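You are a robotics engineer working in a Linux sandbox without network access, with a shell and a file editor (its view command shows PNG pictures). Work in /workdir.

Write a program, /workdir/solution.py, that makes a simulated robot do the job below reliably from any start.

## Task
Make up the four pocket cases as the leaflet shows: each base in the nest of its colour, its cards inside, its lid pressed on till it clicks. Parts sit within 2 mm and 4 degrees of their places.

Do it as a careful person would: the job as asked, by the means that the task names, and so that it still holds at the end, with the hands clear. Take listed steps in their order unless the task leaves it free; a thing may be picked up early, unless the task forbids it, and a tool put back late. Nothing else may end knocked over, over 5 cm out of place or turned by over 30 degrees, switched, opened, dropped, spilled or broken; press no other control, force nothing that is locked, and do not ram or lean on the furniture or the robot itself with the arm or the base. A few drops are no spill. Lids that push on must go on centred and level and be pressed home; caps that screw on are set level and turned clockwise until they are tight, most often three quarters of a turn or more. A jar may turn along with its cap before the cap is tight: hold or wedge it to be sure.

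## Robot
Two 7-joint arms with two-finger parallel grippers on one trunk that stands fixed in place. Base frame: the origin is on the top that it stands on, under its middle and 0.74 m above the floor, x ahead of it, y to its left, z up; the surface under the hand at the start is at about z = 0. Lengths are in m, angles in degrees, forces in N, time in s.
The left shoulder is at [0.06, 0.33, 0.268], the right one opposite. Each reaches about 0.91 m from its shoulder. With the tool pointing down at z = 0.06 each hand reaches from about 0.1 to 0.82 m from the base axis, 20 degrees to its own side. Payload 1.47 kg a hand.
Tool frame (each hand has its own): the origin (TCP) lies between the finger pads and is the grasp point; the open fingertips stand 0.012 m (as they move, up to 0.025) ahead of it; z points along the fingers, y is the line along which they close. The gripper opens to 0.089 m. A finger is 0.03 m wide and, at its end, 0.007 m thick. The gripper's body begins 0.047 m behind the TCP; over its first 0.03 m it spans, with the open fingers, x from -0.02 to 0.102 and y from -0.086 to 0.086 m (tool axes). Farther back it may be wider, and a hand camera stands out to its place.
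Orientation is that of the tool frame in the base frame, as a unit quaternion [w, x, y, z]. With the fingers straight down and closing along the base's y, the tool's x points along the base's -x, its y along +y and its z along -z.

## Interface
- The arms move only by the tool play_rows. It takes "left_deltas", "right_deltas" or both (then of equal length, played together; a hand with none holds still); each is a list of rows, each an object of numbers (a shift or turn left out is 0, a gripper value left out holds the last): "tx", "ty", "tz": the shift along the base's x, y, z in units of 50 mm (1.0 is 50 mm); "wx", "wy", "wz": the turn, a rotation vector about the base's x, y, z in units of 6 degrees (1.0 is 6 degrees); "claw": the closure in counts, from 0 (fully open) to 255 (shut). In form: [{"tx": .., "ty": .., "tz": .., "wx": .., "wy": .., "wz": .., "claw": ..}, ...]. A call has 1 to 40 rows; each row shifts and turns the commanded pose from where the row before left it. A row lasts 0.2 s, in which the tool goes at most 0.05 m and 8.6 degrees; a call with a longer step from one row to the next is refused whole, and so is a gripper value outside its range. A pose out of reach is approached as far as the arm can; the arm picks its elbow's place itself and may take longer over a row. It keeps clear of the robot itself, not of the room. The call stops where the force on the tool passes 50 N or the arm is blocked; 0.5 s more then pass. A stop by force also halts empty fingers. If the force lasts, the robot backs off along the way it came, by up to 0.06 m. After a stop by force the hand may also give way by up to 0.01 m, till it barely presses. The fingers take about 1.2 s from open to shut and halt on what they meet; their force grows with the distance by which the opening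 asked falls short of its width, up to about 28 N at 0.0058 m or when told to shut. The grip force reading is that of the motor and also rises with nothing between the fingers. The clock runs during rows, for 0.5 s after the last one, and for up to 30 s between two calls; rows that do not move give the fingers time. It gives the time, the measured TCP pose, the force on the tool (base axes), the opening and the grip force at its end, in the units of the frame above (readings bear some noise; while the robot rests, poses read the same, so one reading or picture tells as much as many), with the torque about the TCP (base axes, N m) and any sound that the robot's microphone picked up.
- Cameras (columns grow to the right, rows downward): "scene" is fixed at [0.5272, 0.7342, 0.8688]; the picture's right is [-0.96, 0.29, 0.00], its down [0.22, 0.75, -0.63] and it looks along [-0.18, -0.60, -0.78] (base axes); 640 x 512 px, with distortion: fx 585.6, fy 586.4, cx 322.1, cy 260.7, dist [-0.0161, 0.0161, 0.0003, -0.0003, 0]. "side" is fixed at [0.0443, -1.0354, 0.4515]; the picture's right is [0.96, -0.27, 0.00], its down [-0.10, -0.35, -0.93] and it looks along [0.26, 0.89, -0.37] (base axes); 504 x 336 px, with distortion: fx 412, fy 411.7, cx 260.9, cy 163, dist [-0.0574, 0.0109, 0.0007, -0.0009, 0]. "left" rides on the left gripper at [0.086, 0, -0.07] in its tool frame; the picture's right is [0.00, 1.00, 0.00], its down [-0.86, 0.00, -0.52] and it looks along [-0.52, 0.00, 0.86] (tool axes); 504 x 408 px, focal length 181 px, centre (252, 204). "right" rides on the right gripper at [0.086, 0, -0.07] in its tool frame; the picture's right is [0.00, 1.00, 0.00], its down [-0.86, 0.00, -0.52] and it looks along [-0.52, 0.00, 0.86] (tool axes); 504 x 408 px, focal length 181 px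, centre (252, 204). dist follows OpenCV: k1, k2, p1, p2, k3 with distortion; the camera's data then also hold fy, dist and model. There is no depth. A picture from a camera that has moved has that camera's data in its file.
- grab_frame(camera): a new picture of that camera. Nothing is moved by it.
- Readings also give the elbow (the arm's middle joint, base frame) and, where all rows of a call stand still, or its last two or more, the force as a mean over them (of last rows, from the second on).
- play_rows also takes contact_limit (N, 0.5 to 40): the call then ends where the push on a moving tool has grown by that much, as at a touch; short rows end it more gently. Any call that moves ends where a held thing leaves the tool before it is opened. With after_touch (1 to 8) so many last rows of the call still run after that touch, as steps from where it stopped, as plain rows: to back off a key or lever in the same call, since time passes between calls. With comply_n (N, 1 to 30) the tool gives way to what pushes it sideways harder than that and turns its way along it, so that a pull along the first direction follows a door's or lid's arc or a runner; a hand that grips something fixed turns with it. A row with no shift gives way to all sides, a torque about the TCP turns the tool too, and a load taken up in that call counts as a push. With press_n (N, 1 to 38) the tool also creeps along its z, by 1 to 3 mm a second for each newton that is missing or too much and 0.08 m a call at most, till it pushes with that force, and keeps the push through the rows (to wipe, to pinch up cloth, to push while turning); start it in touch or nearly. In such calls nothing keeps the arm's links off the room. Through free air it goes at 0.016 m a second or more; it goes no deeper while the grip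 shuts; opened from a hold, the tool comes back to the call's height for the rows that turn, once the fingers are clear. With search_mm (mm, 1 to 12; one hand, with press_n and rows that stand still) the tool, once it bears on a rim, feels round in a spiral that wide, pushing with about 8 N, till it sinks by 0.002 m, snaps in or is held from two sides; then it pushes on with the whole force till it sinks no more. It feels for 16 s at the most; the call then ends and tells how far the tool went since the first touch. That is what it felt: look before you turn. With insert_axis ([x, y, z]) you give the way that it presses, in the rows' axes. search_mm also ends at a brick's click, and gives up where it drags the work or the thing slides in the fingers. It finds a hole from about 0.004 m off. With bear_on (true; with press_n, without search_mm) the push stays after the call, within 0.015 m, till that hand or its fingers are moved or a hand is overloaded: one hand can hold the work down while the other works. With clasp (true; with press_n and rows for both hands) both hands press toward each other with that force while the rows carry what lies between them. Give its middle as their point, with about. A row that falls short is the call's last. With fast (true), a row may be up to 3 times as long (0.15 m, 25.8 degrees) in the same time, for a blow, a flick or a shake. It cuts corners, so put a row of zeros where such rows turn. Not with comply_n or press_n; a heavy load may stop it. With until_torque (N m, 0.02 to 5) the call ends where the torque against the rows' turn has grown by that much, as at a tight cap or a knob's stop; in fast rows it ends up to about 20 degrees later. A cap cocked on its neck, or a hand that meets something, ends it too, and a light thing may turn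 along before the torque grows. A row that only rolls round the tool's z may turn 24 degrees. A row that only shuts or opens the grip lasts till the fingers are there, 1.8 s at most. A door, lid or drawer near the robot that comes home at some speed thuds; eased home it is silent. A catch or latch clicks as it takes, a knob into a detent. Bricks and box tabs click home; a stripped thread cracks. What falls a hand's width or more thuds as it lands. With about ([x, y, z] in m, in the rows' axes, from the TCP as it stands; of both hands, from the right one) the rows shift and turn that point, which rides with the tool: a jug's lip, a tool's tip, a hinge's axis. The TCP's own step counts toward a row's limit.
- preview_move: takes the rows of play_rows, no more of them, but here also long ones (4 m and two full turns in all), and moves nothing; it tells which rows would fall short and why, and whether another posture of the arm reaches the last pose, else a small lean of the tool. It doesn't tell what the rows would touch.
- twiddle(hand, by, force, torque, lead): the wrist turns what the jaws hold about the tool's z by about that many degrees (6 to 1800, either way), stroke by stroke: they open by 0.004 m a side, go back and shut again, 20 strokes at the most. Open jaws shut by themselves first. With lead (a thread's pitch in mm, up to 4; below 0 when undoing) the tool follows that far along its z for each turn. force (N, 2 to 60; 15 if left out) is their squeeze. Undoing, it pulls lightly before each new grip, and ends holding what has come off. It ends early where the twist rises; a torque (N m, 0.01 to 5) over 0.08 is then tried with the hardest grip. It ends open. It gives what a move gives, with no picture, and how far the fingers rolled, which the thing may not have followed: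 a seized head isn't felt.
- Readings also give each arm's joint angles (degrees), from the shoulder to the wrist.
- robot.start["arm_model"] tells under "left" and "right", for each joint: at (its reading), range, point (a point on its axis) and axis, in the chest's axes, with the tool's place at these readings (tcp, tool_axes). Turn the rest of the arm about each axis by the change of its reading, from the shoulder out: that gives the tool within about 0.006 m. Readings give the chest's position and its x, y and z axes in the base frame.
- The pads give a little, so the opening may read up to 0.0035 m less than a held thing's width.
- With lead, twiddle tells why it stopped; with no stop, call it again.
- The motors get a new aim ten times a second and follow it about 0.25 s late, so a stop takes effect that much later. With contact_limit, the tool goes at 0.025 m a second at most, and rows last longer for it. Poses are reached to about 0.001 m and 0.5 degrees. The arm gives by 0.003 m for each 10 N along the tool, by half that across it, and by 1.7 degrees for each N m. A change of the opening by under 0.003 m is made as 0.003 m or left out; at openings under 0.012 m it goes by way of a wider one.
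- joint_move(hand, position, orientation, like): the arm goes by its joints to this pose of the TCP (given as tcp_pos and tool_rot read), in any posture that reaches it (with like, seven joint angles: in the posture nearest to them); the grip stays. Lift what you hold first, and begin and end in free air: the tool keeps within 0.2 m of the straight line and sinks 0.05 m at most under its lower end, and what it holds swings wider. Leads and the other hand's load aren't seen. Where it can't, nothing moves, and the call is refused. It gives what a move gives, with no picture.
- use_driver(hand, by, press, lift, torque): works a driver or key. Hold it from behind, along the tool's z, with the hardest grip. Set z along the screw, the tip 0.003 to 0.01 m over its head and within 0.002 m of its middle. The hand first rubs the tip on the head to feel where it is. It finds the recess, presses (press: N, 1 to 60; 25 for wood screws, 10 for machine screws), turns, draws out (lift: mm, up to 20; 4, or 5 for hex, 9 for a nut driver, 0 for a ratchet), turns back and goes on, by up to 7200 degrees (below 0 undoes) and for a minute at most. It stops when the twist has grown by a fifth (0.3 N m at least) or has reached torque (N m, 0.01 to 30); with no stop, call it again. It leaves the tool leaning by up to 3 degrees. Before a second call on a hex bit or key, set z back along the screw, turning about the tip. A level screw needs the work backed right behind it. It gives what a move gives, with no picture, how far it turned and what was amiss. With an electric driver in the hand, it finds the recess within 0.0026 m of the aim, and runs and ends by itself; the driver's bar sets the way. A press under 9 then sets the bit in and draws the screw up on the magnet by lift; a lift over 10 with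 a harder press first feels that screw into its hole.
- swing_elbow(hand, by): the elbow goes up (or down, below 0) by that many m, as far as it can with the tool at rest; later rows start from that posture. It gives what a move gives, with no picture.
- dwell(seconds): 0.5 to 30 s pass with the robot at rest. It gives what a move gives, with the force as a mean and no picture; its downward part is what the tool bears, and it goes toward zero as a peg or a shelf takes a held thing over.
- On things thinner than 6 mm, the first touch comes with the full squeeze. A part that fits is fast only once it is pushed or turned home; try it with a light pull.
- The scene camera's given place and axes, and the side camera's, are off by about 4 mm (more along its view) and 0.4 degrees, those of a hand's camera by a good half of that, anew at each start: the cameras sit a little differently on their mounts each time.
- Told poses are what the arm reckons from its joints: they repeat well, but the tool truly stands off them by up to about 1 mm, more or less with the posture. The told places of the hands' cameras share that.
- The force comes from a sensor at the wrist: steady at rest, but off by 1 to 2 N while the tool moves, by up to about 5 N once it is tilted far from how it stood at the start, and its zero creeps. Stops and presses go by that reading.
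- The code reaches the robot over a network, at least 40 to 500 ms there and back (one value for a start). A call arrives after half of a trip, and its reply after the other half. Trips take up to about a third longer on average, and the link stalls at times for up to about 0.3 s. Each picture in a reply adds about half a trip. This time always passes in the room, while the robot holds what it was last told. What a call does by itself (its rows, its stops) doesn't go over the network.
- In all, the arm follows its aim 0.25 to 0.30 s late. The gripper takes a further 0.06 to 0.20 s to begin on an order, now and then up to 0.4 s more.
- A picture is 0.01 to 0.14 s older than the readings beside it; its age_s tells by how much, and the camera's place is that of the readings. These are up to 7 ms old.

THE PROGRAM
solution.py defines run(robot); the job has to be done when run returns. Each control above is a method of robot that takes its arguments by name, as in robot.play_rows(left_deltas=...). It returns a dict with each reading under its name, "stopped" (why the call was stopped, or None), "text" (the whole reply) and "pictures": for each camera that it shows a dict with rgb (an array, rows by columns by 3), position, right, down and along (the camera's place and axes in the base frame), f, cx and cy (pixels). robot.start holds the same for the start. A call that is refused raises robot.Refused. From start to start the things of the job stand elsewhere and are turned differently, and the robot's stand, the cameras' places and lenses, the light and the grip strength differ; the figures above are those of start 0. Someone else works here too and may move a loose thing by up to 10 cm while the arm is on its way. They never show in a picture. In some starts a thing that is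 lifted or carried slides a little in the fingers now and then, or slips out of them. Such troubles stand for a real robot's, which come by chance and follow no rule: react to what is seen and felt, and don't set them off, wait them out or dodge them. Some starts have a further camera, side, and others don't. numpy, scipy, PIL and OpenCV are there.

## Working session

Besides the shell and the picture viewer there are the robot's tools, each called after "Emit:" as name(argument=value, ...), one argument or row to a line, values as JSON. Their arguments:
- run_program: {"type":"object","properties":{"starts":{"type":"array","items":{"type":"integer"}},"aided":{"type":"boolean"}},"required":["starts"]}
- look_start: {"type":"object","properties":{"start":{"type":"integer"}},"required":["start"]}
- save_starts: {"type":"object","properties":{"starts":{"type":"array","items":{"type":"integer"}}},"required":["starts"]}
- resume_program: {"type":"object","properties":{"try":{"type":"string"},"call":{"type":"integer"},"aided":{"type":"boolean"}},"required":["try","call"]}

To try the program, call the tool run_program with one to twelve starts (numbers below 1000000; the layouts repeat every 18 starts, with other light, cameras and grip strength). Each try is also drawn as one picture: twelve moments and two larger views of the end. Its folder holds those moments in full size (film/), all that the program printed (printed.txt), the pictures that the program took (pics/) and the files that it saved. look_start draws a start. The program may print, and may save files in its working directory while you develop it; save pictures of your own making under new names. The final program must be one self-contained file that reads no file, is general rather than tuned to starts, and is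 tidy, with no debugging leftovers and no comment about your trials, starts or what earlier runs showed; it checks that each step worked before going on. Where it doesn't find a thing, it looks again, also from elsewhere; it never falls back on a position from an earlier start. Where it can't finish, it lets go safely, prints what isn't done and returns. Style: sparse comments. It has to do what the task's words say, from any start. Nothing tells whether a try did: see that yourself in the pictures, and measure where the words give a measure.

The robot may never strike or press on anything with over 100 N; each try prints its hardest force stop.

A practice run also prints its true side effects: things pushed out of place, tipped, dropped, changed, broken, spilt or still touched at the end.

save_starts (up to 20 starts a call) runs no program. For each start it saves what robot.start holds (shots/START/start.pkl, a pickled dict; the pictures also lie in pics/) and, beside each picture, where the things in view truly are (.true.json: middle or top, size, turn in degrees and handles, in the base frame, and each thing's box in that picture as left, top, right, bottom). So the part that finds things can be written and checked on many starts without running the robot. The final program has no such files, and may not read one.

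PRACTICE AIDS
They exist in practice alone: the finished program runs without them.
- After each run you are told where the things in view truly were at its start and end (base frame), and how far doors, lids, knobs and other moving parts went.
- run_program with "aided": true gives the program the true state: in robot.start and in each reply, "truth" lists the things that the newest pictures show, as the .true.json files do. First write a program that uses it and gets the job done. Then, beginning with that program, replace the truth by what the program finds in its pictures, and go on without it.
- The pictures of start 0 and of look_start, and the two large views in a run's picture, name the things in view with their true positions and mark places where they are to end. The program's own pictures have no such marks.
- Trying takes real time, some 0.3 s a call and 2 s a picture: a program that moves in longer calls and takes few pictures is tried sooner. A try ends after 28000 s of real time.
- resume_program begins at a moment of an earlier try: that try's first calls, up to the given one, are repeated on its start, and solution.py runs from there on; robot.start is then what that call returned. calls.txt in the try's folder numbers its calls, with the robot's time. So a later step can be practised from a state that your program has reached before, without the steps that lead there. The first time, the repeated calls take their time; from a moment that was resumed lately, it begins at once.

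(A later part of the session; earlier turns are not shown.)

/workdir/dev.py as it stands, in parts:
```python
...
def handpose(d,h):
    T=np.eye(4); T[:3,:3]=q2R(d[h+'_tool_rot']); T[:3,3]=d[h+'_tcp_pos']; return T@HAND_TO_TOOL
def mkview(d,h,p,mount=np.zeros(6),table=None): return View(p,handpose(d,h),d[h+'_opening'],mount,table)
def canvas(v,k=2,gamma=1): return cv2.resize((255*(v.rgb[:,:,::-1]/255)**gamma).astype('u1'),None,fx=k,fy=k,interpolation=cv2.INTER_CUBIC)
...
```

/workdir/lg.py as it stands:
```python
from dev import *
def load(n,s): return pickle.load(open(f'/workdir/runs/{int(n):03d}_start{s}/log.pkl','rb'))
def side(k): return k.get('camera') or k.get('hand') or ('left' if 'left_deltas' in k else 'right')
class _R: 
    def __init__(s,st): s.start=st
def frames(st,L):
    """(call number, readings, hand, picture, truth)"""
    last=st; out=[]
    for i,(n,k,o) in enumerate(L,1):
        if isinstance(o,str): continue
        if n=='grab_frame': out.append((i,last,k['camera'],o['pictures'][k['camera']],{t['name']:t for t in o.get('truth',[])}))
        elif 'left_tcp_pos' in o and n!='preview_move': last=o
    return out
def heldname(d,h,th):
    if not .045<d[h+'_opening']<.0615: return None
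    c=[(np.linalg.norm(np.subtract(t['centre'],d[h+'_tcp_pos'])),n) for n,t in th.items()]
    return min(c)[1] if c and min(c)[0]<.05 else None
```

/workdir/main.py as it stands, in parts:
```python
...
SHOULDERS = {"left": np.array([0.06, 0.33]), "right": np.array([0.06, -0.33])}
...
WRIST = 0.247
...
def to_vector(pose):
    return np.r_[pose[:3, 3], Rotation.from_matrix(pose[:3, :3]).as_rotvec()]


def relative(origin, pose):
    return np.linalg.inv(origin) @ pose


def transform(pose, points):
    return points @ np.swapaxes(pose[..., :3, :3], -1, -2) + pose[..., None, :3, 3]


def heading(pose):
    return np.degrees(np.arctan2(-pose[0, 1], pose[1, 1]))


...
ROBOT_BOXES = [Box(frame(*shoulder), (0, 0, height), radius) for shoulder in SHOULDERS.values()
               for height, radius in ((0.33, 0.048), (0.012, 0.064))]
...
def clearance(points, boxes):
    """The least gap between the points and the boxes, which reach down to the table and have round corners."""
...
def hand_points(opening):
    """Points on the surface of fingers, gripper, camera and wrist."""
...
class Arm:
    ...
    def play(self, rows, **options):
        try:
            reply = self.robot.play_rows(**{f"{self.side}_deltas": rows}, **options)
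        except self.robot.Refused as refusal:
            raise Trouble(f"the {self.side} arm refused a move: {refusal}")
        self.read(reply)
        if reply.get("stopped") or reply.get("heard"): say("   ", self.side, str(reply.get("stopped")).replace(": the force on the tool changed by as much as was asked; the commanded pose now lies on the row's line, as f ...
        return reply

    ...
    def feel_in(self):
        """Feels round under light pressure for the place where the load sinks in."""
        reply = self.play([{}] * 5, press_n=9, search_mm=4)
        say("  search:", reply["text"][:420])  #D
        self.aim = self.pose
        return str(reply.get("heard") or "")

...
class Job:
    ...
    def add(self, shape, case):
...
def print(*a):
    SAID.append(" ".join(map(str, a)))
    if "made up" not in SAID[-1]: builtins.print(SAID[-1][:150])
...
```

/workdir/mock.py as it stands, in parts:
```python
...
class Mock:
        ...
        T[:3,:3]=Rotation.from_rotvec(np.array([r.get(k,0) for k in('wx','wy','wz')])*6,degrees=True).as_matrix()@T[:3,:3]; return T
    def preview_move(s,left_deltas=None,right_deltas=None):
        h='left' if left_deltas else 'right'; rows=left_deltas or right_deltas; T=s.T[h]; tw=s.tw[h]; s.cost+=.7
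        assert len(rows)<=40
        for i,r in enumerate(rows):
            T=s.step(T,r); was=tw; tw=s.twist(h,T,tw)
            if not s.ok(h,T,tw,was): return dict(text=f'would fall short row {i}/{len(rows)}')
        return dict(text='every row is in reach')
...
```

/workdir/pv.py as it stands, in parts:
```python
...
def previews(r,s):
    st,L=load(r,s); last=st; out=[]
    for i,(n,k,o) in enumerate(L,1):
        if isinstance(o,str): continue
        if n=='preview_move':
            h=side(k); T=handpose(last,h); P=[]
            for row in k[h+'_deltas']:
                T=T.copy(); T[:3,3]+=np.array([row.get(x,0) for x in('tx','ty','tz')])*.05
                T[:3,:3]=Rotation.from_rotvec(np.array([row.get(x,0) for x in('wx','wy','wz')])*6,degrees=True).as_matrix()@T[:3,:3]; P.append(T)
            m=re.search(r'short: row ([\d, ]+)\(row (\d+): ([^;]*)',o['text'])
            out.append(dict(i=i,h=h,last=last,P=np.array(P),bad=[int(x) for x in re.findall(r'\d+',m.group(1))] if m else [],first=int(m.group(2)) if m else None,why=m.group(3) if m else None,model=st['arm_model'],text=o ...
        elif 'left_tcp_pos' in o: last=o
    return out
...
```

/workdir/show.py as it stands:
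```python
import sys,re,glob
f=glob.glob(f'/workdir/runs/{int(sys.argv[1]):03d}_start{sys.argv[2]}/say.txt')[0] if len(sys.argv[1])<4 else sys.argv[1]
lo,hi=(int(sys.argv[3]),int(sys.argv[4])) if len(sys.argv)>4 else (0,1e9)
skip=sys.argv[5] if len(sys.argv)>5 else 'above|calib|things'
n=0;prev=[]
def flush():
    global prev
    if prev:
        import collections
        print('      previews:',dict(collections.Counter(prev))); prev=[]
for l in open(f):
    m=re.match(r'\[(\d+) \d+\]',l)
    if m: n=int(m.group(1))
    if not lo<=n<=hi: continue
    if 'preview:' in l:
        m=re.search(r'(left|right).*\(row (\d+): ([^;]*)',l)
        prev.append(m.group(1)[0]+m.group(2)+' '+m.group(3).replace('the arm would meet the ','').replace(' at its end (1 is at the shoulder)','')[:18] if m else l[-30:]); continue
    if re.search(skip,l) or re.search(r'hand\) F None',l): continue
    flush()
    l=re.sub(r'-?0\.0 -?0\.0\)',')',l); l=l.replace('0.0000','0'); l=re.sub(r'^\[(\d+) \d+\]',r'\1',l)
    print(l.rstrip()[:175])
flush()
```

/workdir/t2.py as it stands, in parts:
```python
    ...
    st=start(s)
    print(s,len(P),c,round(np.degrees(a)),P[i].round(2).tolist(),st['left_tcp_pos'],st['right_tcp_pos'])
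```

```bash
cd /workdir; cat > ts.py <<'E'
from lg import *
import re
for s in map(int,sys.argv[2:]):
    st,L=load(sys.argv[1],s); last=st
    for i,(n,k,o) in enumerate(L):
        if 'search_mm' in k:
            h=side(k); z=lambda j:L[j][2][h+'_tcp_pos']
            d=lambda a,b:(np.subtract(z(a),z(b))*1000).round(1)
            j=next(j for j in range(i+1,len(L)) if any(r.get('tz') for r in L[j][1].get(h+'_deltas',[])))
            cmd=sum(r.get('tz',0) for r in L[j][1][h+'_deltas'])*50
            print(s,i+1,'w%.0f'%(o[h+'_opening']*1000),'moved',d(i,i-1),'F',o[h+'_ft_force'],'t %.1f'%(o['time_s']-L[i-1][2]['time_s']),'|',re.sub(r'[a-z ,:;]+',lambda m:m.group()[:14],str(o['stopped']))[:90],o.get('heard') or '','| up %.0f'%cmd,d(j,i))
    del L
E
python3 ts.py 13 20 35 19 32 | cut -c1-230
```

```text
20 96 w55 moved [-1.1  0.4 -4.2] F [0.6, 0.6, 0.9] t 7.8 | stopped in row5 (left hand): it sank and   | up 45 [-0.8 -0.1 45.6]
20 145 w50 moved [ -0.4   4.  -12.2] F [-0.6, 0.3, 1.1] t 9.8 | stopped in row5 (left hand): it sank and   | up 45 [ 0.   0.2 45.3]
20 164 w50 moved [-2.3 -0.3 -6.1] F [-1.2, -0.6, 0.2] t 6.8 | stopped in row5 (right hand): it sank and   | up 19 [ 0.4  0.2 18.4]
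20 186 w50 moved [ -1.5  -1.5 -10.5] F [-0.7, 0.8, 0.0] t 7.9 | stopped in row5 (right hand): it sank and   | up 45 [-0.2  0.2 44.9]
20 219 w59 moved [ -0.1  -2.5 -10.5] F [-0.3, -0.9, 1.0] t 4.6 | stopped in row5 (right hand): it sank and   | up 45 [ 0.3  0.3 44.9]
20 242 w59 moved [ -0.4   2.1 -11. ] F [-0.8, -1.0, 1.0] t 4.8 | stopped in row5 (right hand): it sank and   | up 45 [-0.2  0.4 44.6]
20 405 w60 moved [ 0.1  0.7 -9.8] F [-0.4, -0.3, 0.7] t 3.3 | stopped in row5 (left hand): it sank and   | up 45 [-0.6 -0.3 44.7]
35 89 w55 moved [ 2.   1.6 -4.7] F [0.3, -0.6, 0.9] t 8.9 | stopped in row5 (right hand): it sank and   | up 45 [-0.1  0.1 44.8]
35 104 w55 moved [ 1.3  1.2 -4.8] F [-0.3, 1.3, 1.5] t 6.9 | stopped in row5 (right hand): it sank and   | up 12 [-0.1  0.  11.1]
35 140 w55 moved [ 1.7 -0.2 -4.5] F [0.1, 1.1, 1.3] t 13.5 | stopped in row5 (right hand): it sank and   | up 45 [ 0.  -0.6 45. ]
35 211 w50 moved [ -0.7   3.3 -12.6] F [0.5, -0.2, 1.1] t 5.7 | stopped in row5 (right hand): it sank and   | up 45 [ 0.  -0.1 45.5]
35 334 w60 moved [ 0.2 -1.3 -9.9] F [1.3, -0.3, 1.2] t 10.5 | stopped in row5 (right hand): it sank and   | up 45 [-0.5  0.  44.3]
19 47 w55 moved [-0.9 -0.1 -5.8] F [-3.9, -11.6, 12.1] t 17.3 | None  | up 45 [-2.1  4.6 40.9]
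19 1477 w55 moved [-2.3 -1.5 -5.1] F [-4.3, 0.3, 10.0] t 17.4 | None  | up 45 [-0.8 -1.4 40.6]
19 1990 w55 moved [-1.1 -1.  -4.1] F [1.3, 0.5, -0.2] t 7.3 | stopped in row5 (left hand): it sank and   | up 45 [-0.4  0.  45.5]
32 112 w55 moved [-1.4 -2.5 -4.8] F [0.3, 0.4, 0.9] t 11.8 | stopped in row5 (right hand): it sank and   | up 45 [-0.4 -0.1 44.6]
32 162 w50 moved [ -0.4   1.9 -12.1] F [15.6, -4.2, 2.4] t 17.9 | None  | up 45 [-7.3  0.  41.2]
32 1423 w50 moved [ -1.1  -1.3 -12.2] F [-0.8, 0.2, 1.9] t 5.3 | stopped in row5 (left hand): it sank and   | up 45 [-0.2 -0.5 44.8]
32 1440 w50 moved [ 7.7  5.6 -0.2] F [0.6, 0.3, 5.9] t 8.8 | None  | up 13 [-2.1  0.7  9.1]
32 1461 w50 moved [  1.1   0.  -12.2] F [-0.4, 1.1, 1.3] t 4.6 | stopped in row5 (left hand): it sank and   | up 45 [ 0.  -0.3 45.5]
32 1479 w50 moved [ -2.5   1.2 -12.1] F [0.3, 0.5, 2.6] t 8.5 | stopped in row5 (right hand): it sank and   | up 45 [ 0.3  0.4 44.8]
32 1496 w59 moved [ -1.9   2.5 -10.7] F [0.2, 0.7, 1.8] t 5.1 | stopped in row5 (right hand): it sank and   | up 45 [ 0.1 -0.2 45. ]
32 1524 w59 moved [  0.2   1.3 -10.2] F [1.2, 0.8, 2.7] t 15.4 | stopped in row5 (right hand): it sank and   | up 45 [ 0.3 -0.1 44.2]
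32 1548 w59 moved [ -1.6   1.1 -10.7] F [-0.6, 0.7, 1.9] t 5.5 | stopped in row5 (left hand): it sank and   | up 45 [ 0.1 -0.8 44.7]
```

```bash
cd /workdir; cat > ts2.py <<'E'
from lg import *
import re,collections
C=collections.Counter(); ex={}
for s in (19,20,21,25,29,31,32,35):
    st,L=load(13,s)
    for i,(n,k,o) in enumerate(L):
        if 'search_mm' in k:
            extra={x:y for x,y in o.items() if not x.startswith(('left_','right_','chest')) and x not in('text','pictures','truth','time_s')}
            tail=[l for l in o['text'].splitlines() if not l.startswith(('left_','right_','chest','time_s'))]
            key=re.sub(r'-?[0-9.]+|left|right','#',str(tail)); C[key]+=1; ex[key]=(s,i+1,tail,list(extra))
    if s==19:
        for i in range(44,52): n,k,o=L[i]; print(i+1,n,{x:y for x,y in k.items() if 'deltas' not in x},len(k.get('right_deltas',[])),o.get('right_tcp_pos'),o.get('right_ft_force'),o.get('right_opening'))
    del L
for k,n in C.most_common(): print(n,str(ex[k])[:700])
E
python3 ts2.py; grep -hE "  down|felt" runs/013_start*/say.txt | sed -E 's/^\[[0-9]+ [0-9]+\] +//' | awk '/down/{d=$0} /felt/{print d, $0}' | cut -c1-90 | sed 's/down //; s/ | [^)]*)/)/' | column -c 200 | head -30
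```

```text
45 play_rows {} 2 [0.4183, 0.1025, 0.0557] [0.1, 0.2, 0.1] 0.0547
46 play_rows {'contact_limit': 3.5} 11 [0.4178, 0.1029, 0.0428] [-0.6, -0.4, 0.8] 0.0547
47 play_rows {'press_n': 9, 'search_mm': 4} 5 [0.4169, 0.1028, 0.037] [-3.9, -11.6, 12.1] 0.0547
48 play_rows {} 1 [0.4168, 0.1027, 0.037] [0.3, 0.0, 0.1] 0.0667
49 play_rows {} 2 [0.4148, 0.1074, 0.0779] [0.1, 0.2, 0.2] 0.0667
50 play_rows {} 2 [0.4173, 0.1034, 0.0367] [0.2, 0.2, 0.1] 0.0667
51 play_rows {} 1 [0.4171, 0.1034, 0.0371] [0.1, 0.0, 0.2] 0.0787
52 play_rows {} 2 [0.4176, 0.1026, 0.0823] [0.3, 0.1, 0.2] 0.0787
37 (35, 334, ["right joints allow a turn about the tool's z of: [170.0, -230.0]", 'the right tool went since the first touch: [-0.0003, -0.0009, 0.000
13 (32, 1440, ["left joints allow a turn about the tool's z of: [260.0, -160.0]", 'the left tool went since the first touch: [0.0073, 0.0065, 0.0001]'bash: column: command not found
```

```bash
cd /workdir; python3 - <<'E'
from lg import *
st,L=load(13,35)
for i in (333,88): print([l for l in L[i][2]['text'].splitlines() if not l.startswith(('left_','right_','chest','time_s'))],[k for k in L[i][2] if not k.startswith(('left_','right_'))])
print('--- slip')
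for i in range(len(L)):
    if 'left the tool' in str(L[i][2].get('stopped') if not isinstance(L[i][2],str) else ''): 
        for j in range(i-3,i+6):
            n,k,o=L[j]; print(j+1,n,len(k.get('right_deltas',[])),o.get('time_s'),o.get('right_tcp_pos'),o.get('right_opening'),o.get('heard'),[(t['centre'],t.get('yaw'),t.get('foot_top_z')) for t in o.get('truth',[]) if t['name'].startswith('red') and 'lid' in t['name']])
E
grep -hE "  down|felt|==" runs/013_start*/say.txt | sed -E 's/^\[[0-9]+ [0-9]+\] +//' | awk '/==/{n=$2} /down/{d=$2" "$3" "$4} /felt/{print n, d")", $2,$3,$4,$6,$7,$8}' | sort | paste - - | cut -c1-150; grep -h "pressed" runs/013_start*/say.txt | sed -E 's/^\[[0-9]+ [0-9]+\] +pressed//; s/\|[^)]*//' | paste - - - - 
```

```text
["right joints allow a turn about the tool's z of: [170.0, -230.0]", 'the right tool went since the first touch: [-0.0003, -0.0009, 0.0002]', 'stopped
["right joints allow a turn about the tool's z of: [150.0, -200.0]", 'the right tool went since the first touch: [0.0015, 0.0011, -0.0043]', 'stopped 
--- slip
300 play_rows 6 518.2 [0.2391, -0.7303, 0.0292] 0.0744 None [([0.239, -0.73, 0.013], -16.0, [0.0, 0.025])]
301 play_rows 1 520.4 [0.2391, -0.7304, 0.0293] 0.0592 None [([0.24, -0.73, 0.013], -16.0, [0.0, 0.025])]
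302 grab_frame 0 None None None None [([0.24, -0.73, 0.013], -16.0, [0.0, 0.025])]
303 play_rows 19 523.1 [0.3824, -0.6012, 0.091] 0.0124 None [([0.367, -0.673, 0.013], -26.0, [0.0, 0.025])]
304 grab_frame 0 None None None None [([0.367, -0.673, 0.013], -26.0, [0.0, 0.025])]
305 preview_move 18 None None None None [([0.367, -0.673, 0.013], -26.0, [0.0, 0.025])]
306 play_rows 7 526.3 [0.3648, -0.6725, 0.0742] 0.0744 None [([0.367, -0.673, 0.013], -26.0, [0.0, 0.025])]
307 grab_frame 0 None None None None [([0.367, -0.673, 0.013], -26.0, [0.0, 0.025])]
308 play_rows 2 528.1 [0.366, -0.6734, 0.046] 0.0744 None [([0.367, -0.673, 0.013], -26.0, [0.0, 0.025])]
base (-0.0 0.6 4.1) (-1.8 -1.3 -0.6 0.9 -0.3 0.3)	base (-0.1 -0.4 9.3) (-1.4 -1.6 4.5 -0.2 -0.5 -0.3)
base (-0.1 -0.5 3.9) (-1.8 -0.3 -0.6 -0.2 -0.3 -0.1)	base (-0.2 -0.3 2.6) (-0.9 -0.2 -1.6 -0.2 0.2 -0.5)
base (-0.2 0.6 4.2) (-2.2 -0.9 -0.5 1.0 -0.1 0.1)	base (-0.3 -0.1 2.5) (-1.0 -1.1 -0.8 0.3 -0.0 0.5)
base (-0.4 -0.5 3.8) (1.0 1.9 -1.0 -0.4 2.9 -0.3)	base (-0.4 -0.6 3.8) (-1.1 2.1 -0.7 0.2 -0.3 0.1)
base (-0.4 0.2 3.3) (-0.0 0.1 -1.8 1.3 0.0 -0.2)	base (-0.5 -0.4 2.9) (1.0 -2.1 -0.4 -0.0 -0.1 1.0)
base (-0.5 0.1 4.1) (-1.0 1.1 -2.0 -0.6 0.5 0.2)	base (-0.7 -0.4 4.1) (1.6 1.1 -1.0 0.8 0.1 -0.1)
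base (-0.8 -0.2 3.7) (-2.3 0.7 -1.8 -1.1 -0.5 0.2)	base (-1.0 0.1 3.8) (-2.0 2.1 -0.6 0.1 -0.1 -0.4)
base (0.0 0.5 3.7) (0.5 -2.1 -1.6 -1.4 0.2 -0.4)	base (0.0 0.9 3.9) (3.4 -3.7 3.5 0.2 -0.5 0.2)
base (0.2 -0.3 3.3) (1.3 -0.7 -0.9 -1.3 -0.3 -0.7)	base (0.2 0.7 3.2) (-0.9 -0.3 -0.9 0.0 0.3 0.1)
base (0.3 0.4 3.9) (-1.3 0.6 -2.0 3.3 -1.7 0.2)	base (0.4 -0.2 3.2) (1.3 -0.1 -2.6 -0.3 -0.3 0.5)
base (0.7 0.4 3.7) (-0.3 -0.7 -0.8 0.2 -0.0 -0.9)	card (-0.0 -0.0 11.3) (2.5 -1.3 -0.8 -0.0 0.2 -0.4)
card (-0.0 -0.1 12.0) (-1.2 -0.1 -0.2 -0.1 0.1 -0.1)	card (-0.3 -0.5 10.9) (-1.8 -2.0 0.4 -0.0 -0.3 0.9)
card (-0.4 0.2 12.0) (-1.2 3.2 -0.1 -0.2 -0.1 -0.0)	card (-0.4 0.4 12.2) (1.0 1.8 -0.1 -0.1 0.3 0.1)
card (-0.6 -0.3 11.9) (-8.3 -5.9 11.7 1.9 -0.1 -0.0)	card (-0.8 -0.4 11.8) (0.4 -1.0 5.4 1.6 3.8 0.7)
card (0.1 0.5 11.4) (0.4 -1.5 -0.7 -2.8 0.9 0.4)	card (0.2 -0.1 11.9) (-2.1 -0.4 5.7 0.1 -5.5 0.0)
card (0.2 -0.4 12.0) (-0.2 3.5 -0.2 -0.0 0.0 0.0)	card (0.2 0.3 12.1) (2.3 3.0 5.5 0.1 6.8 -0.0)
card (0.2 0.7 12.1) (0.9 -2.6 -0.5 -0.0 0.6 0.1)	card (0.5 0.2 11.9) (1.6 1.5 -0.3 0.4 -0.1 0.2)
card (0.5 0.3 12.1) (-1.6 0.7 5.2 -0.1 3.9 0.1)	card (0.8 0.2 12.0) (-0.1 2.6 -0.3 -0.3 -0.1 0.0)
card (0.8 0.2 12.1) (1.1 -3.2 -0.1 0.1 -0.0 0.0)	lid (-0.0 -0.0 11.2) (-0.2 1.3 1.3 -1.3 -0.1 0.4)
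lid (-0.2 -0.3 10.0) (-1.0 -2.3 1.4 -0.0 -0.1 1.0)	lid (-0.4 0.1 11.8) (3.1 -0.0 1.1 0.1 1.1 -0.1)
lid (-0.5 -0.2 11.3) (1.2 -1.3 0.7 0.0 0.1 0.2)	lid (-0.5 -0.4 11.5) (-1.7 0.7 1.0 0.1 -0.3 -0.2)
lid (-0.5 0.1 11.8) (1.5 -2.4 1.1 0.1 0.1 -0.1)	lid (-0.8 -0.2 10.0) (-1.2 -2.1 0.4 -0.0 -0.0 0.3)
lid (-0.8 -0.5 10.6) (-0.9 -1.1 0.8 -0.3 -0.1 0.3)	lid (-1.1 -0.1 3.2) (-1.9 0.3 0.6 1.3 -0.1 0.8)
lid (-1.9 -0.3 10.8) (-2.1 -1.6 0.6 -0.2 -0.2 0.6)	lid (0.1 0.1 11.8) (-0.0 -2.5 1.4 -0.1 -0.1 0.1)
lid (0.2 -1.0 11.8) (-1.7 1.2 1.2 -0.1 0.6 -0.3)	lid (0.5 0.3 11.8) (0.1 2.4 0.8 0.1 0.5 -0.1)
 (-0.1 -0.4 -0.1 ) snap	 (0.4 1.0 -0.4 ) snap	 (-0.1 0.3 -0.2 ) snap	 (-0.3 0.9 -0.5 ) snap
 (-1.1 0.5 0.2 ) snap	 (-1.1 -1.0 -0.5 ) snap	 (-1.5 -0.2 -0.5 ) snap	 (-0.7 0.2 -0.4 ) snap
 (1.4 1.1 -0.1 ) snap	 (-0.8 0.2 -0.1 ) snap	 (0.6 0.9 -0.3 ) snap	 (-0.7 -1.0 1.0 ) 
 (-0.7 -1.1 1.0 ) 	 (-0.3 -0.2 0.9 ) 	 (-0.7 0.5 1.1 ) 	 (-1.5 0.1 -0.3 ) snap
 (-0.5 2.3 -0.7 ) snap	 (-0.7 0.9 -0.6 ) snap	 (-1.3 -0.0 -0.6 ) snap	 (-1.3 0.7 -0.4 ) snap
 (-0.6 -0.3 -0.5 ) snap			
```

```bash
cd /workdir; grep -n -B12 -A3 -E "pressed \(-0.7 -1.0 1.0" runs/013_start32/say.txt | grep -vE "^[0-9]+-(left_|right_|chest)" | cut -c1-200; python3 - <<'E'
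from lg import *
st,L=load(13,32)
k=[i for i,(n,a,o) in enumerate(L) if a.get('contact_limit')==38][0]
for i in range(k-12,k+9):
    n,a,o=L[i]; h=side(a)
    print(i+1,n[:4],a.get('contact_limit',a.get('search_mm')),o.get(h+'_tcp_pos'),o.get(h+'_ft_force'),o.get('heard'),[(t['centre'],t['yaw'],t['foot_top_z']) for t in o.get('truth',[]) if t['name'].startswith('red')and 'lid' in t['name']])
print([t for t in L[k][2]['truth'] if t['name'].startswith(('red','white'))])
F=[f for f in frames(st,L) if k-14<f[0]<k+20]
cv2.imwrite('a.png',np.hstack([canvas(mkview(f[1],f[2],f[3]),2,.7)[:640,200:800] for f in F]))
E
```

```text
497-[1496 2444]   felt (1.5 -2.4 1.1 | 0.1 0.1 -0.1)
498-[1497 2446]     right None snap [ 0.4167 -0.0978  0.0449] [0.7, 0.7, 0.4]
499-[1502 2454]     right stopped in row 12 (right hand) F None [ 0.4172 -0.0971  0.0653] [-0.1, 0.7, 4.0]
500:[1502 2454]   pressed (-0.7 -1.0 1.0 | -0.0 -0.1 -0.0) 
501-[1505 2459]     right stopped in row 13 (right hand) F None [ 0.4172 -0.097   0.0653] [0.2, 0.7, 3.5]
502-[1505 2459]   pressed (-0.7 -1.1 1.0 | -0.0 -0.1 -0.0) 
503-[1508 2464]     right stopped in row 11 (right hand) F None [ 0.3948 -0.0979  0.0652] [-0.2, 0.1, 3.9]
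1493 grab None None None None [([0.417, -0.098, 0.06], -90.0, [0.047, 0.073])]
1494 play None [0.418, -0.0999, 0.0767] [0.9, 0.8, 0.3] None [([0.418, -0.101, 0.06], -90.0, [0.047, 0.073])]
1495 play 3.5 [0.4185, -0.1004, 0.0557] [0.7, 0.8, 1.3] None [([0.419, -0.101, 0.039], -90.0, [0.026, 0.052])]
1496 play 4 [0.4166, -0.0979, 0.045] [0.2, 0.7, 1.8] None [([0.417, -0.099, 0.028], -90.0, [0.016, 0.041])]
1497 play None [0.4167, -0.0978, 0.0449] [0.7, 0.7, 0.4] snap [([0.417, -0.099, 0.028], -90.0, [0.016, 0.041])]
1498 play None [0.4167, -0.0981, 0.09] [0.6, 0.9, 0.4] None [([0.417, -0.099, 0.028], -90.0, [0.016, 0.041])]
1499 grab None None None None [([0.417, -0.099, 0.028], -90.0, [0.016, 0.041])]
1500 play None [0.4167, -0.0979, 0.0897] [0.6, 0.9, 0.6] None [([0.417, -0.099, 0.028], -90.0, [0.016, 0.041])]
1501 play None [0.4167, -0.0974, 0.0716] [0.9, 1.3, 0.5] None [([0.417, -0.099, 0.028], -90.0, [0.016, 0.041])]
1502 play 32 [0.4172, -0.0971, 0.0653] [-0.1, 0.7, 4.0] None [([0.418, -0.098, 0.028], -90.0, [0.016, 0.041])]
1503 play None [0.4163, -0.0979, 0.0889] [0.9, 1.1, 0.4] None [([0.418, -0.098, 0.028], -90.0, [0.016, 0.041])]
1504 play None [0.4169, -0.0975, 0.0714] [0.9, 0.9, 0.5] None [([0.418, -0.098, 0.028], -90.0, [0.016, 0.041])]
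1505 play 38 [0.4172, -0.097, 0.0653] [0.2, 0.7, 3.5] None [([0.418, -0.098, 0.028], -90.0, [0.016, 0.041])]
1506 play None [0.4161, -0.098, 0.0881] [0.7, 1.2, 0.4] None [([0.418, -0.098, 0.028], -90.0, [0.016, 0.041])]
1507 play None [0.394, -0.0983, 0.0717] [0.4, 1.2, 0.5] None [([0.418, -0.098, 0.028], -90.0, [0.016, 0.041])]
1508 play 32 [0.3948, -0.0979, 0.0652] [-0.2, 0.1, 3.9] None [([0.418, -0.098, 0.028], -90.0, [0.016, 0.041])]
1509 play None [0.3945, -0.0981, 0.0881] [0.8, 1.3, 0.6] None [([0.418, -0.098, 0.028], -90.0, [0.016, 0.041])]
1510 play None [0.4392, -0.0985, 0.0719] [0.6, 0.6, 0.5] None [([0.418, -0.098, 0.028], -90.0, [0.016, 0.041])]
1511 play 32 [0.4392, -0.0985, 0.0654] [-0.5, 0.0, 3.4] None [([0.418, -0.098, 0.028], -90.0, [0.016, 0.041])]
1512 play None [0.4384, -0.0984, 0.0886] [0.9, 1.1, 0.6] None [([0.418, -0.098, 0.028], -90.0, [0.016, 0.041])]
1513 prev None None None None [([0.418, -0.098, 0.028], -90.0, [0.016, 0.041])]
[{'name': 'red pocket case base', 'centre': [0.417, -0.098, 0.018], 'size': [0.059, 0.099, 0.017], 'yaw': -90.0, 'tilt': 0, 'foot_top_z': [0.009, 0.02
```

```bash
cd /workdir; sed -i 's/        if n==.preview_move.:/        if n=="preview_move":/' pv.py; sed -i "s/^for l in open(f):/for l in open(f):\n    if re.match('left|right|chest|the (left|right) tool|stopped',l): continue/" show.py; python3 show.py 13 20 225 420 'above|calib|things|hover|in hand|down|lookout|felt|search|pressed|sank' | uniq | cut -c1-200 | head -16; echo; python3 show.py 13 29 1300 1480 'above|calib|things|hover|in hand|  down|lookout|felt|search|pressed|sank' | cut -c1-220 | head -14;  echo; python3 show.py 13 19 1700 2060 'above|calib|things|hover|in hand|  down|lookout|felt|search|pressed|sank' | cut -c1-220 | grep -A8 -m1 "== base blue"; echo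; python3 show.py 13 31 0 90 'above|calib|things|hover|in hand|  down|lookout|search|pressed|sank' | cut -c1-200 | head; grep -B4 "fingers met" runs/013_start31/say.txt | cut -c1-200
```

```text
227     right stopped in row 14 (right hand) F snap [0.3678 0.1032 0.0639] [-1.1, -1.7, 2.1]
228 == lid black
229 plan right (0.3737 -0.4694 0.0001 | 12.7 ) grip (0.0 0.0 29.0 | 180.0 ) 0.074 turn 180 ev 3.7 w 2.0 [-23.96   0.34 216.63]
250     right stopped in row 12 (right hand) F snap [ 0.2424 -0.0019  0.0641] [-1.0, -1.3, 3.0]
251 == lid green
      previews: {"l18 robot's body": 2, "l19 robot's body": 1}
260 plan left (0.1254 0.4531 0 | 121.0 ) grip (16.4 0.0 27.8 | 0.0 15.0 0.0) 0.074 turn None ev -0.0 w 0.2 [82.86  0.19 38.15]
      previews: {"l5 robot's body": 2, "l7 robot's body": 1, "l3 robot's body": 6, "l15 robot's body": 1, "l10 robot's body": 2, "l6 robot's body": 1, "l4 robot's body": 2, "l16 robot's body": 1}
green lid: neither hand can take it
278 == lid green
      previews: {"l5 robot's body": 2, "l7 robot's body": 1, "l3 robot's body": 6, "l15 robot's body": 1, "l10 robot's body": 2, "l6 robot's body": 1, "l4 robot's body": 2, "l16 robot's body": 1}
green lid: neither hand can take it
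294 == lid green
      previews: {"l5 robot's body": 2, "l7 robot's body": 1, "l3 robot's body": 6, "l15 robot's body": 1, "l10 robot's body": 2, "l6 robot's body": 1, "l4 robot's body": 2, "l16 robot's body": 1}
green lid: neither hand can take it
310 == lid green

blue base: it wasn't found
1329 == base red
1331 plan right (0.1122 -0.0080 0 | -87.6 ) grip (27.3 1.9 28.5 | 20.0 15.0 0.0) 0.089 turn None ev -90.6 w 2.0 [ 71.33   0.25 221.11]
1335 plan right (0.1108 -0.0090 0 | -86.5 ) grip (38.5 1.0 28.5 | 10.0 15.0 0.0) 0.081 turn None ev -93.5 w 3.1 [ 72.62   0.23 210.83]
1345   set down (0.1505 -0.1196 0.0017 | -30.0 0.1 0.2)
1348 == base red
1349 plan right (0.1496 -0.1196 0.0002 | -29.5 ) grip (0.0 0.0 29.3 | 0.0 ) 0.075 turn 0 ev -7.1 w 4.5 [ 66.92   0.23 263.54]
red base: the right arm didn't get there: it fell short
1362 == base red
1366   set down (0.3608 -0.1491 -0.0001 | -0.0 0.1 0.1)
1370 plan right (0.3607 -0.1496 -0.0002 | 179.6 ) grip (0.0 0.0 29.3 | 180.0 ) 0.075 turn 180 ev -3.9 w 3.6 [ 30.96   0.35 328.69]
1383 == base green
1384 plan right (0.3562 0.2163 -0.0002 | -15.0 ) grip (0.0 0.0 29.3 | 0.0 ) 0.075 turn 0 ev -77.6 w 2.3 [ 61.53   0.62 283.42]
1398 == card pack green

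1947 == base blue
1949 plan right (0.1446 0.2083 -0.0001 | 131.7 ) grip (0.0 0.0 29.3 | 0.0 ) 0.075 turn 180 ev -89.7 w 1.7 [81.07  0.54 50.63]
blue base: the right arm didn't get there: it fell short
1951 == base blue
1952 plan right (0.1446 0.2083 -0.0001 | 131.7 ) grip (0.0 0.0 29.3 | 0.0 ) 0.075 turn 180 ev -89.7 w 1.7 [81.07  0.54 50.63]
blue base: the right arm didn't get there: it fell short
1954 == base blue
1955 plan right (0.1446 0.2083 -0.0001 | 131.7 ) grip (0.0 0.0 29.3 | 0.0 ) 0.075 turn 180 ev -89.7 w 1.7 [81.07  0.54 50.63]
blue base: the right arm didn't get there: it fell short

35 == base blue
36 plan right (0.1923 -0.1854 -0 | -146.4 ) grip (0.0 0.0 29.3 | 0.0 ) 0.075 turn 180 ev -3.3 w 1.9 [ 47.56   0.2  166.01]
blue base: the right arm didn't get there: it fell short
40 == base blue
      previews: {"r3 robot's body": 6, "r1 robot's body": 3}
51 plan right (0.1913 -0.1865 -0.0001 | -145.8 ) grip (-5.6 0.0 28.5 | 0.0 -15.0 0.0) 0.075 turn None ev -10.4 w 4.5 [ 44.03   0.26 170.16]
55 plan right (0.1901 -0.1853 -0.0001 | -146.1 ) grip (0.0 0.0 29.3 | 0.0 ) 0.075 turn 180 ev -18.6 w 4.9 [ 48.03   0.19 165.88]
blue base: the right arm didn't get there: it fell short
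61 == base blue
      previews: {"r3 robot's body": 1}
[2307 3525]   down (0.2 -0.3 -0.0 | 0.0 -0.1 0.0)
[2312 3531] == lid blue
[2313 3531] plan right (0.1638 0.1929 0.0000 | 89.2 0.0 -0.0) grip (0.0 0.0 29.0 | 180.0 0.0 0.0) 0.074 turn 0 ev 183.4 w 2.3 [ 78.77   0.53 190.47]
[2318 3544]     right stopped in row 4 (right hand) F None [0.1631 0.1944 0.0427] [0.3, -0.7, -0.3]
blue lid: the fingers met something on the way down
```

```bash
cd /workdir; cat > slim.py <<'E'
"""Keeps a picture-free copy of each log."""
import sys,pickle,glob,os
for f in glob.glob(f'/workdir/runs/{int(sys.argv[1]):03d}_start*/log.pkl'):
    st,L=pickle.load(open(f,'rb')); st={k:v for k,v in st.items() if k!='pictures'}
    L=[(n,k,o if isinstance(o,str) else {x:y for x,y in o.items() if x!='pictures'}) for n,k,o in L]
    pickle.dump((st,L),open(f.replace('log.pkl','slim.pkl'),'wb'))
E
python3 slim.py 12; python3 slim.py 13; df -h /workdir | tail -1; du -sh runs
cat >> lg.py <<'E'
def slim(n,s): return pickle.load(open(f'/workdir/runs/{int(n):03d}_start{s}/slim.pkl','rb'))
def starts(n): return sorted(int(f.split('start')[-1]) for f in glob.glob(f'/workdir/runs/{int(n):03d}_start*'))
def rowposes(T,rows):
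    P=[]
    for row in rows:
        T=T.copy(); T[:3,3]+=np.array([row.get(x,0) for x in('tx','ty','tz')])*.05
        T[:3,:3]=Rotation.from_rotvec(np.array([row.get(x,0) for x in('wx','wy','wz')])*6,degrees=True).as_matrix()@T[:3,:3]; P.append(T)
    return np.array(P)
def stance(h,T):
    wr=T[:2,3]+WRIST*T[:2,2]-SHOULDERS[h]; b=np.degrees(np.arctan2(wr[1],wr[0])); return np.array([b,np.linalg.norm(wr),T[2,3],(heading(T)-b)%360,np.degrees(np.arcsin(-T[2,0]))])
E
sed -i 's/st,L=load(r,s); last=st; out=\[\]/st,L=slim(r,s); last=st; out=[]/' pv.py
cat > fs.py <<'E'
from lg import *
import re
for s in starts(sys.argv[1]):
    st,L=slim(sys.argv[1],s); last=st; seen=set(); srch=-9
    for i,(n,k,o) in enumerate(L,1):
        if isinstance(o,str): continue
        if 'search_mm' in k: srch=i
        if n=='play_rows' and len(k)==1 and i>srch+3:
            h=side(k); P=rowposes(handpose(last,h),k[h+'_deltas']); T=handpose(o,h); m=to_vector(relative(P[-1],T))
            if (np.linalg.norm(m[:3])>.004 or np.linalg.norm(m[3:])>.035) and not o['stopped']:
                key=tuple((P[-1][:3,3]/.02).round())
                if key not in seen:
                    seen.add(key); t=[l for l in o['text'].splitlines() if 'short' in l]
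                    print(s,i,h[0],len(P),'to',stance(h,P[-1]).round(3),'got',stance(h,T).round(3),'op',o[h+'_opening'],np.round(o[h+'_joint angles']).astype(int),t[0][:0] if t else '',re.findall(r'row \d+: [^;]*',' '.join(t))[:1],L[i-2][0][:4])
        if 'left_tcp_pos' in o and n!='preview_move': last=o
E
python3 fs.py 13 | sed -E 's/ +/ /g' | cut -c1-250
```

```text
/dev/vda        252G  5.1G   77G   7% /
3.4G	runs
19 1950 r 33 to [81.026 0.545 0.075 50.659 -0.022] got [81.06 0.54 0.104 50.421 0.293] op 0.0749 [ 36 32 51 109 -31 54 150] ['row 31: the a
29 1410 l 40 to [-99.368 0.501 0.184 65.558 -15.004] got [-86.699 0.496 0.22 67.352 -13.943] op 0.066 [ 26 13 64 112 -29 60 -96] ['row 
31 39 r 2 to [ 47.239 0.195 0.039 166.978 -0.106] got [ 47.344 0.196 0.071 166.373 -0.076] op 0.0748 [ 33 -48 23 181 24 47 -1] ["row 1:
32 1555 l 2 to [-56.104 0.641 0.107 236.08 0.115] got [-56.032 0.641 0.09 236.032 -0. ] op 0.0 [ 43 43 19 80 -15 59 64] [] play
```

```bash
cd /workdir; cat > pv2.py <<'E'
from pv import *
import collections
D=[]
for r in (12,13):
  for s in starts(r):
    seen=set()
    for p in previews(r,s):
        h=p['h']; n=p['first']-1 if p['first'] else len(p['P'])
        op=p['last'][h+'_opening']; j3=p['last'][h+'_joint angles'][2]
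        for i,T in enumerate(p['P'][:n+1]):
            S=stance(h,T); key=(h,)+tuple((S/(3,.005,.01,5,3)).round())
            if key in seen: continue
            seen.add(key); D.append(dict(r=r,s=s,i=p['i'],h=h,T=T,S=S,op=op,j3=j3,why=p['why'] if i==n else None,text=p['text']))
pickle.dump(D,open('/tmp/pv.pkl','wb'))
print(len(D),collections.Counter(d['why'] for d in D))
for d in D:
    if d['why'] and 'other' not in d['why']: 
        pts=transform(d['T'],hand_points(d['op'])); g=np.linalg.norm(pts[:,:2]-SHOULDERS[d['h']],axis=1)
        print(d['r'],d['s'],d['h'][0],d['why'][-12:],'%.0f d %.3f z %.3f tw %.0f p %.0f'%tuple(d['S']),'j3 %.0f'%d['j3'],'gap %.3f'%g.min(),'rob %.3f'%clearance(pts,ROBOT_BOXES[4:]))
E
python3 pv2.py > /tmp/o.txt; head -1 /tmp/o.txt; wc -l /tmp/o.txt; tail -n +2 /tmp/o.txt | awk 'NR%3==0' | paste - - | head -30
```

```text
28929 Counter({None: 28772, 'the arm would meet the other arm': 122, "the arm would meet the robot's body": 25, 'joint 1 at its end (1 is at the shoul
36 /tmp/o.txt
12 3 l robot's body -75 d 0.533 z 0.030 tw 83 p 30 j3 26 gap 0.443 rob 0.084	12 12 r he shoulder) 59 d 0.558 z 0.086 tw 286 p -0 j3 -9 gap 0.470 rob 0.219
12 12 r he shoulder) 58 d 0.567 z 0.085 tw 137 p 0 j3 -15 gap 0.499 rob 0.261	12 12 r he shoulder) 70 d 0.172 z 0.074 tw 20 p -0 j3 -12 gap 0.069 rob 0.085
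13 20 r robot's body -28 d 0.186 z 0.029 tw 272 p 0 j3 12 gap 0.101 rob 0.342	13 20 l robot's body 39 d 0.188 z 0.028 tw 81 p 15 j3 -4 gap 0.100 rob 0.334
13 20 l robot's body 72 d 0.192 z 0.073 tw 84 p 3 j3 2 gap 0.104 rob 0.388	13 20 l robot's body 53 d 0.209 z 0.028 tw 159 p -15 j3 2 gap 0.105 rob 0.374
13 20 l robot's body 63 d 0.231 z 0.073 tw 212 p 23 j3 2 gap 0.183 rob 0.466	13 20 l robot's body 57 d 0.203 z 0.028 tw 165 p -15 j3 2 gap 0.095 rob 0.374
13 31 r robot's body 47 d 0.205 z 0.029 tw 167 p 0 j3 23 gap 0.140 rob 0.117	
```

```bash
cd /workdir; python3 - <<'E'
from lg import *
D=pickle.load(open('/tmp/pv.pkl','rb'))
def wr(d):
    T=d['T']; w=T[:3,3]+WRIST*T[:3,2]; u=np.r_[SHOULDERS[d['h']],.268]-w; a=T[:3,2]; u=u-a*(u@a); c=w+.076*u/np.linalg.norm(u)
    b=np.radians(d['S'][0]); rad=np.array([np.cos(b),np.sin(b),0]); tan=np.array([-np.sin(b),np.cos(b),0])
    return np.linalg.norm(c[:2]-SHOULDERS[d['h']]),c[2],np.degrees(np.arcsin(a@rad)),np.degrees(np.arcsin(a@tan))*(1 if d['h']=='left' else -1)
B=[d for d in D if d['why'] and 'body' in d['why']]
for d in B: print('BAD',d['s'],d['h'][0],'%.0f d %.3f z %.3f tw %.0f p %.0f'%tuple(d['S']),'c %.3f %.3f lean out %.0f side %.0f'%wr(d),'j3 %.0f op %.3f'%(d['j3'],d['op']))
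O=sorted([d for d in D if not d['why'] and d['S'][1]<.215 and d['S'][2]<.05],key=lambda d:d['S'][1])
for d in O[::max(1,len(O)//16)]: print('ok ',d['s'],d['h'][0],'%.0f d %.3f z %.3f tw %.0f p %.0f'%tuple(d['S']),'c %.3f %.3f lean out %.0f side %.0f'%wr(d),'j3 %.0f'%d['j3'])
E
```

```text
BAD 1 r 74 d 0.178 z 0.037 tw 46 p -0 c 0.102 0.284 lean out -0 side 0 j3 -9 op 0.067
BAD 3 l -75 d 0.539 z 0.030 tw 82 p 30 c 0.463 0.250 lean out 4 side 30 j3 0 op 0.062
BAD 3 l -75 d 0.533 z 0.030 tw 83 p 30 c 0.458 0.249 lean out 4 side 30 j3 26 op 0.066
BAD 20 r -31 d 0.187 z 0.029 tw 275 p 0 c 0.111 0.276 lean out -0 side 0 j3 12 op 0.062
BAD 20 r -34 d 0.188 z 0.029 tw 278 p 0 c 0.112 0.276 lean out -0 side 0 j3 12 op 0.062
BAD 20 r -28 d 0.186 z 0.029 tw 272 p 0 c 0.110 0.276 lean out -0 side 0 j3 12 op 0.062
BAD 20 r -31 d 0.187 z 0.029 tw 95 p -0 c 0.111 0.276 lean out -0 side 0 j3 12 op 0.062
BAD 20 r -34 d 0.188 z 0.029 tw 98 p -0 c 0.112 0.276 lean out -0 side 0 j3 12 op 0.062
BAD 20 l 39 d 0.188 z 0.028 tw 81 p 15 c 0.112 0.270 lean out 2 side 15 j3 -4 op 0.062
BAD 20 l 21 d 0.193 z 0.028 tw 69 p 15 c 0.117 0.273 lean out 5 side 14 j3 -4 op 0.062
BAD 20 l 43 d 0.191 z 0.028 tw 77 p 15 c 0.115 0.271 lean out 3 side 14 j3 -4 op 0.062
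BAD 20 l 72 d 0.192 z 0.073 tw 84 p 3 c 0.116 0.320 lean out 0 side 3 j3 2 op 0.074
BAD 20 l 67 d 0.196 z 0.073 tw 103 p -1 c 0.120 0.320 lean out 0 side -1 j3 2 op 0.074
BAD 20 l 79 d 0.193 z 0.073 tw 81 p 15 c 0.117 0.313 lean out 2 side 15 j3 2 op 0.074
BAD 20 l 53 d 0.209 z 0.028 tw 159 p -15 c 0.135 0.285 lean out 14 side -5 j3 2 op 0.074
BAD 20 l 79 d 0.191 z 0.073 tw 81 p 15 c 0.116 0.313 lean out 3 side 15 j3 2 op 0.074
BAD 20 l 64 d 0.225 z 0.073 tw 212 p 23 c 0.153 0.274 lean out -20 side -12 j3 2 op 0.074
BAD 20 l 63 d 0.231 z 0.073 tw 212 p 23 c 0.159 0.274 lean out -20 side -12 j3 2 op 0.074
BAD 20 l 72 d 0.193 z 0.073 tw 92 p 2 c 0.117 0.320 lean out 0 side 2 j3 2 op 0.074
BAD 20 l 74 d 0.191 z 0.073 tw 69 p 7 c 0.115 0.321 lean out 3 side 6 j3 2 op 0.074
BAD 20 l 57 d 0.203 z 0.028 tw 165 p -15 c 0.129 0.285 lean out 15 side -4 j3 2 op 0.074
BAD 20 l 68 d 0.194 z 0.073 tw 90 p 1 c 0.118 0.320 lean out 0 side 1 j3 2 op 0.074
BAD 31 r 47 d 0.205 z 0.029 tw 167 p 0 c 0.129 0.276 lean out -0 side -0 j3 23 op 0.075
BAD 31 r 48 d 0.184 z 0.074 tw 166 p 0 c 0.108 0.321 lean out -0 side -0 j3 23 op 0.075
BAD 32 l -77 d 0.661 z 0.074 tw 140 p -0 c 0.585 0.321 lean out 0 side -0 j3 -4 op 0.089
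ok  12 r 70 d 0.172 z 0.030 tw 200 p -0 c 0.096 0.277 lean out 0 side 0 j3 -9
ok  12 r 70 d 0.174 z 0.029 tw 200 p -0 c 0.098 0.276 lean out 0 side -0 j3 -12
ok  1 r 73 d 0.174 z 0.037 tw 51 p -0 c 0.098 0.284 lean out 0 side 0 j3 -14
ok  1 r 75 d 0.179 z 0.037 tw 225 p -0 c 0.103 0.284 lean out 0 side -0 j3 -9
ok  3 l 55 d 0.182 z 0.029 tw 225 p -15 c 0.107 0.281 lean out 11 side 10 j3 -6
ok  21 l 54 d 0.183 z 0.029 tw 225 p -15 c 0.108 0.281 lean out 10 side 11 j3 5
ok  20 l 81 d 0.184 z 0.028 tw 40 p 15 c 0.110 0.281 lean out 11 side 10 j3 -4
ok  19 l 81 d 0.185 z 0.028 tw 226 p -15 c 0.110 0.280 lean out 10 side 11 j3 -7
ok  3 l 55 d 0.185 z 0.030 tw 225 p -15 c 0.111 0.282 lean out 11 side 11 j3 -56
ok  25 r -9 d 0.185 z 0.029 tw 189 p -0 c 0.109 0.276 lean out -0 side 0 j3 -16
ok  32 r 22 d 0.186 z 0.028 tw 221 p -15 c 0.111 0.282 lean out 11 side -10 j3 -4
ok  29 r 54 d 0.188 z 0.029 tw 246 p 15 c 0.112 0.260 lean out -6 side 14 j3 15
ok  29 r 71 d 0.189 z 0.028 tw 199 p 15 c 0.115 0.249 lean out -14 side 5 j3 17
ok  35 r -28 d 0.189 z 0.030 tw 117 p 0 c 0.113 0.276 lean out -0 side -0 j3 -1
ok  20 l 83 d 0.193 z 0.028 tw 38 p 15 c 0.118 0.282 lean out 12 side 9 j3 -4
ok  1 r -11 d 0.193 z 0.028 tw 57 p 15 c 0.118 0.277 lean out 8 side -13 j3 16
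ok  31 r 47 d 0.197 z 0.029 tw 166 p -0 c 0.121 0.276 lean out 0 side 0 j3 2
ok  20 l 24 d 0.197 z 0.028 tw 66 p 15 c 0.121 0.274 lean out 6 side 14 j3 -4
ok  29 r -30 d 0.198 z 0.028 tw 324 p 15 c 0.124 0.282 lean out 12 side 9 j3 -5
ok  25 l -23 d 0.199 z 0.040 tw 203 p -0 c 0.123 0.287 lean out 0 side 0 j3 -6
ok  25 r -50 d 0.199 z 0.030 tw 50 p 0 c 0.123 0.277 lean out 0 side 0 j3 -6
ok  12 l 46 d 0.199 z 0.037 tw 218 p 0 c 0.123 0.284 lean out -0 side 0 j3 13
ok  32 l -83 d 0.204 z 0.030 tw 178 p 15 c 0.131 0.249 lean out -15 side 0 j3 12
ok  20 r -51 d 0.205 z 0.028 tw 295 p 15 c 0.129 0.275 lean out 6 side 14 j3 12
ok  20 r -26 d 0.205 z 0.028 tw 326 p 15 c 0.131 0.282 lean out 12 side 8 j3 12
ok  20 l 6 d 0.209 z 0.037 tw 285 p -0 c 0.133 0.284 lean out 0 side 0 j3 1
ok  25 l 17 d 0.209 z 0.029 tw 43 p -0 c 0.133 0.276 lean out -0 side -0 j3 -3
ok  35 r -64 d 0.210 z 0.029 tw 200 p -15 c 0.136 0.286 lean out 14 side -5 j3 -7
ok  21 l 4 d 0.213 z 0.030 tw 289 p 0 c 0.137 0.276 lean out -0 side -0 j3 -4
ok  19 l 10 d 0.214 z 0.029 tw 260 p 0 c 0.138 0.276 lean out -0 side -0 j3 2
```

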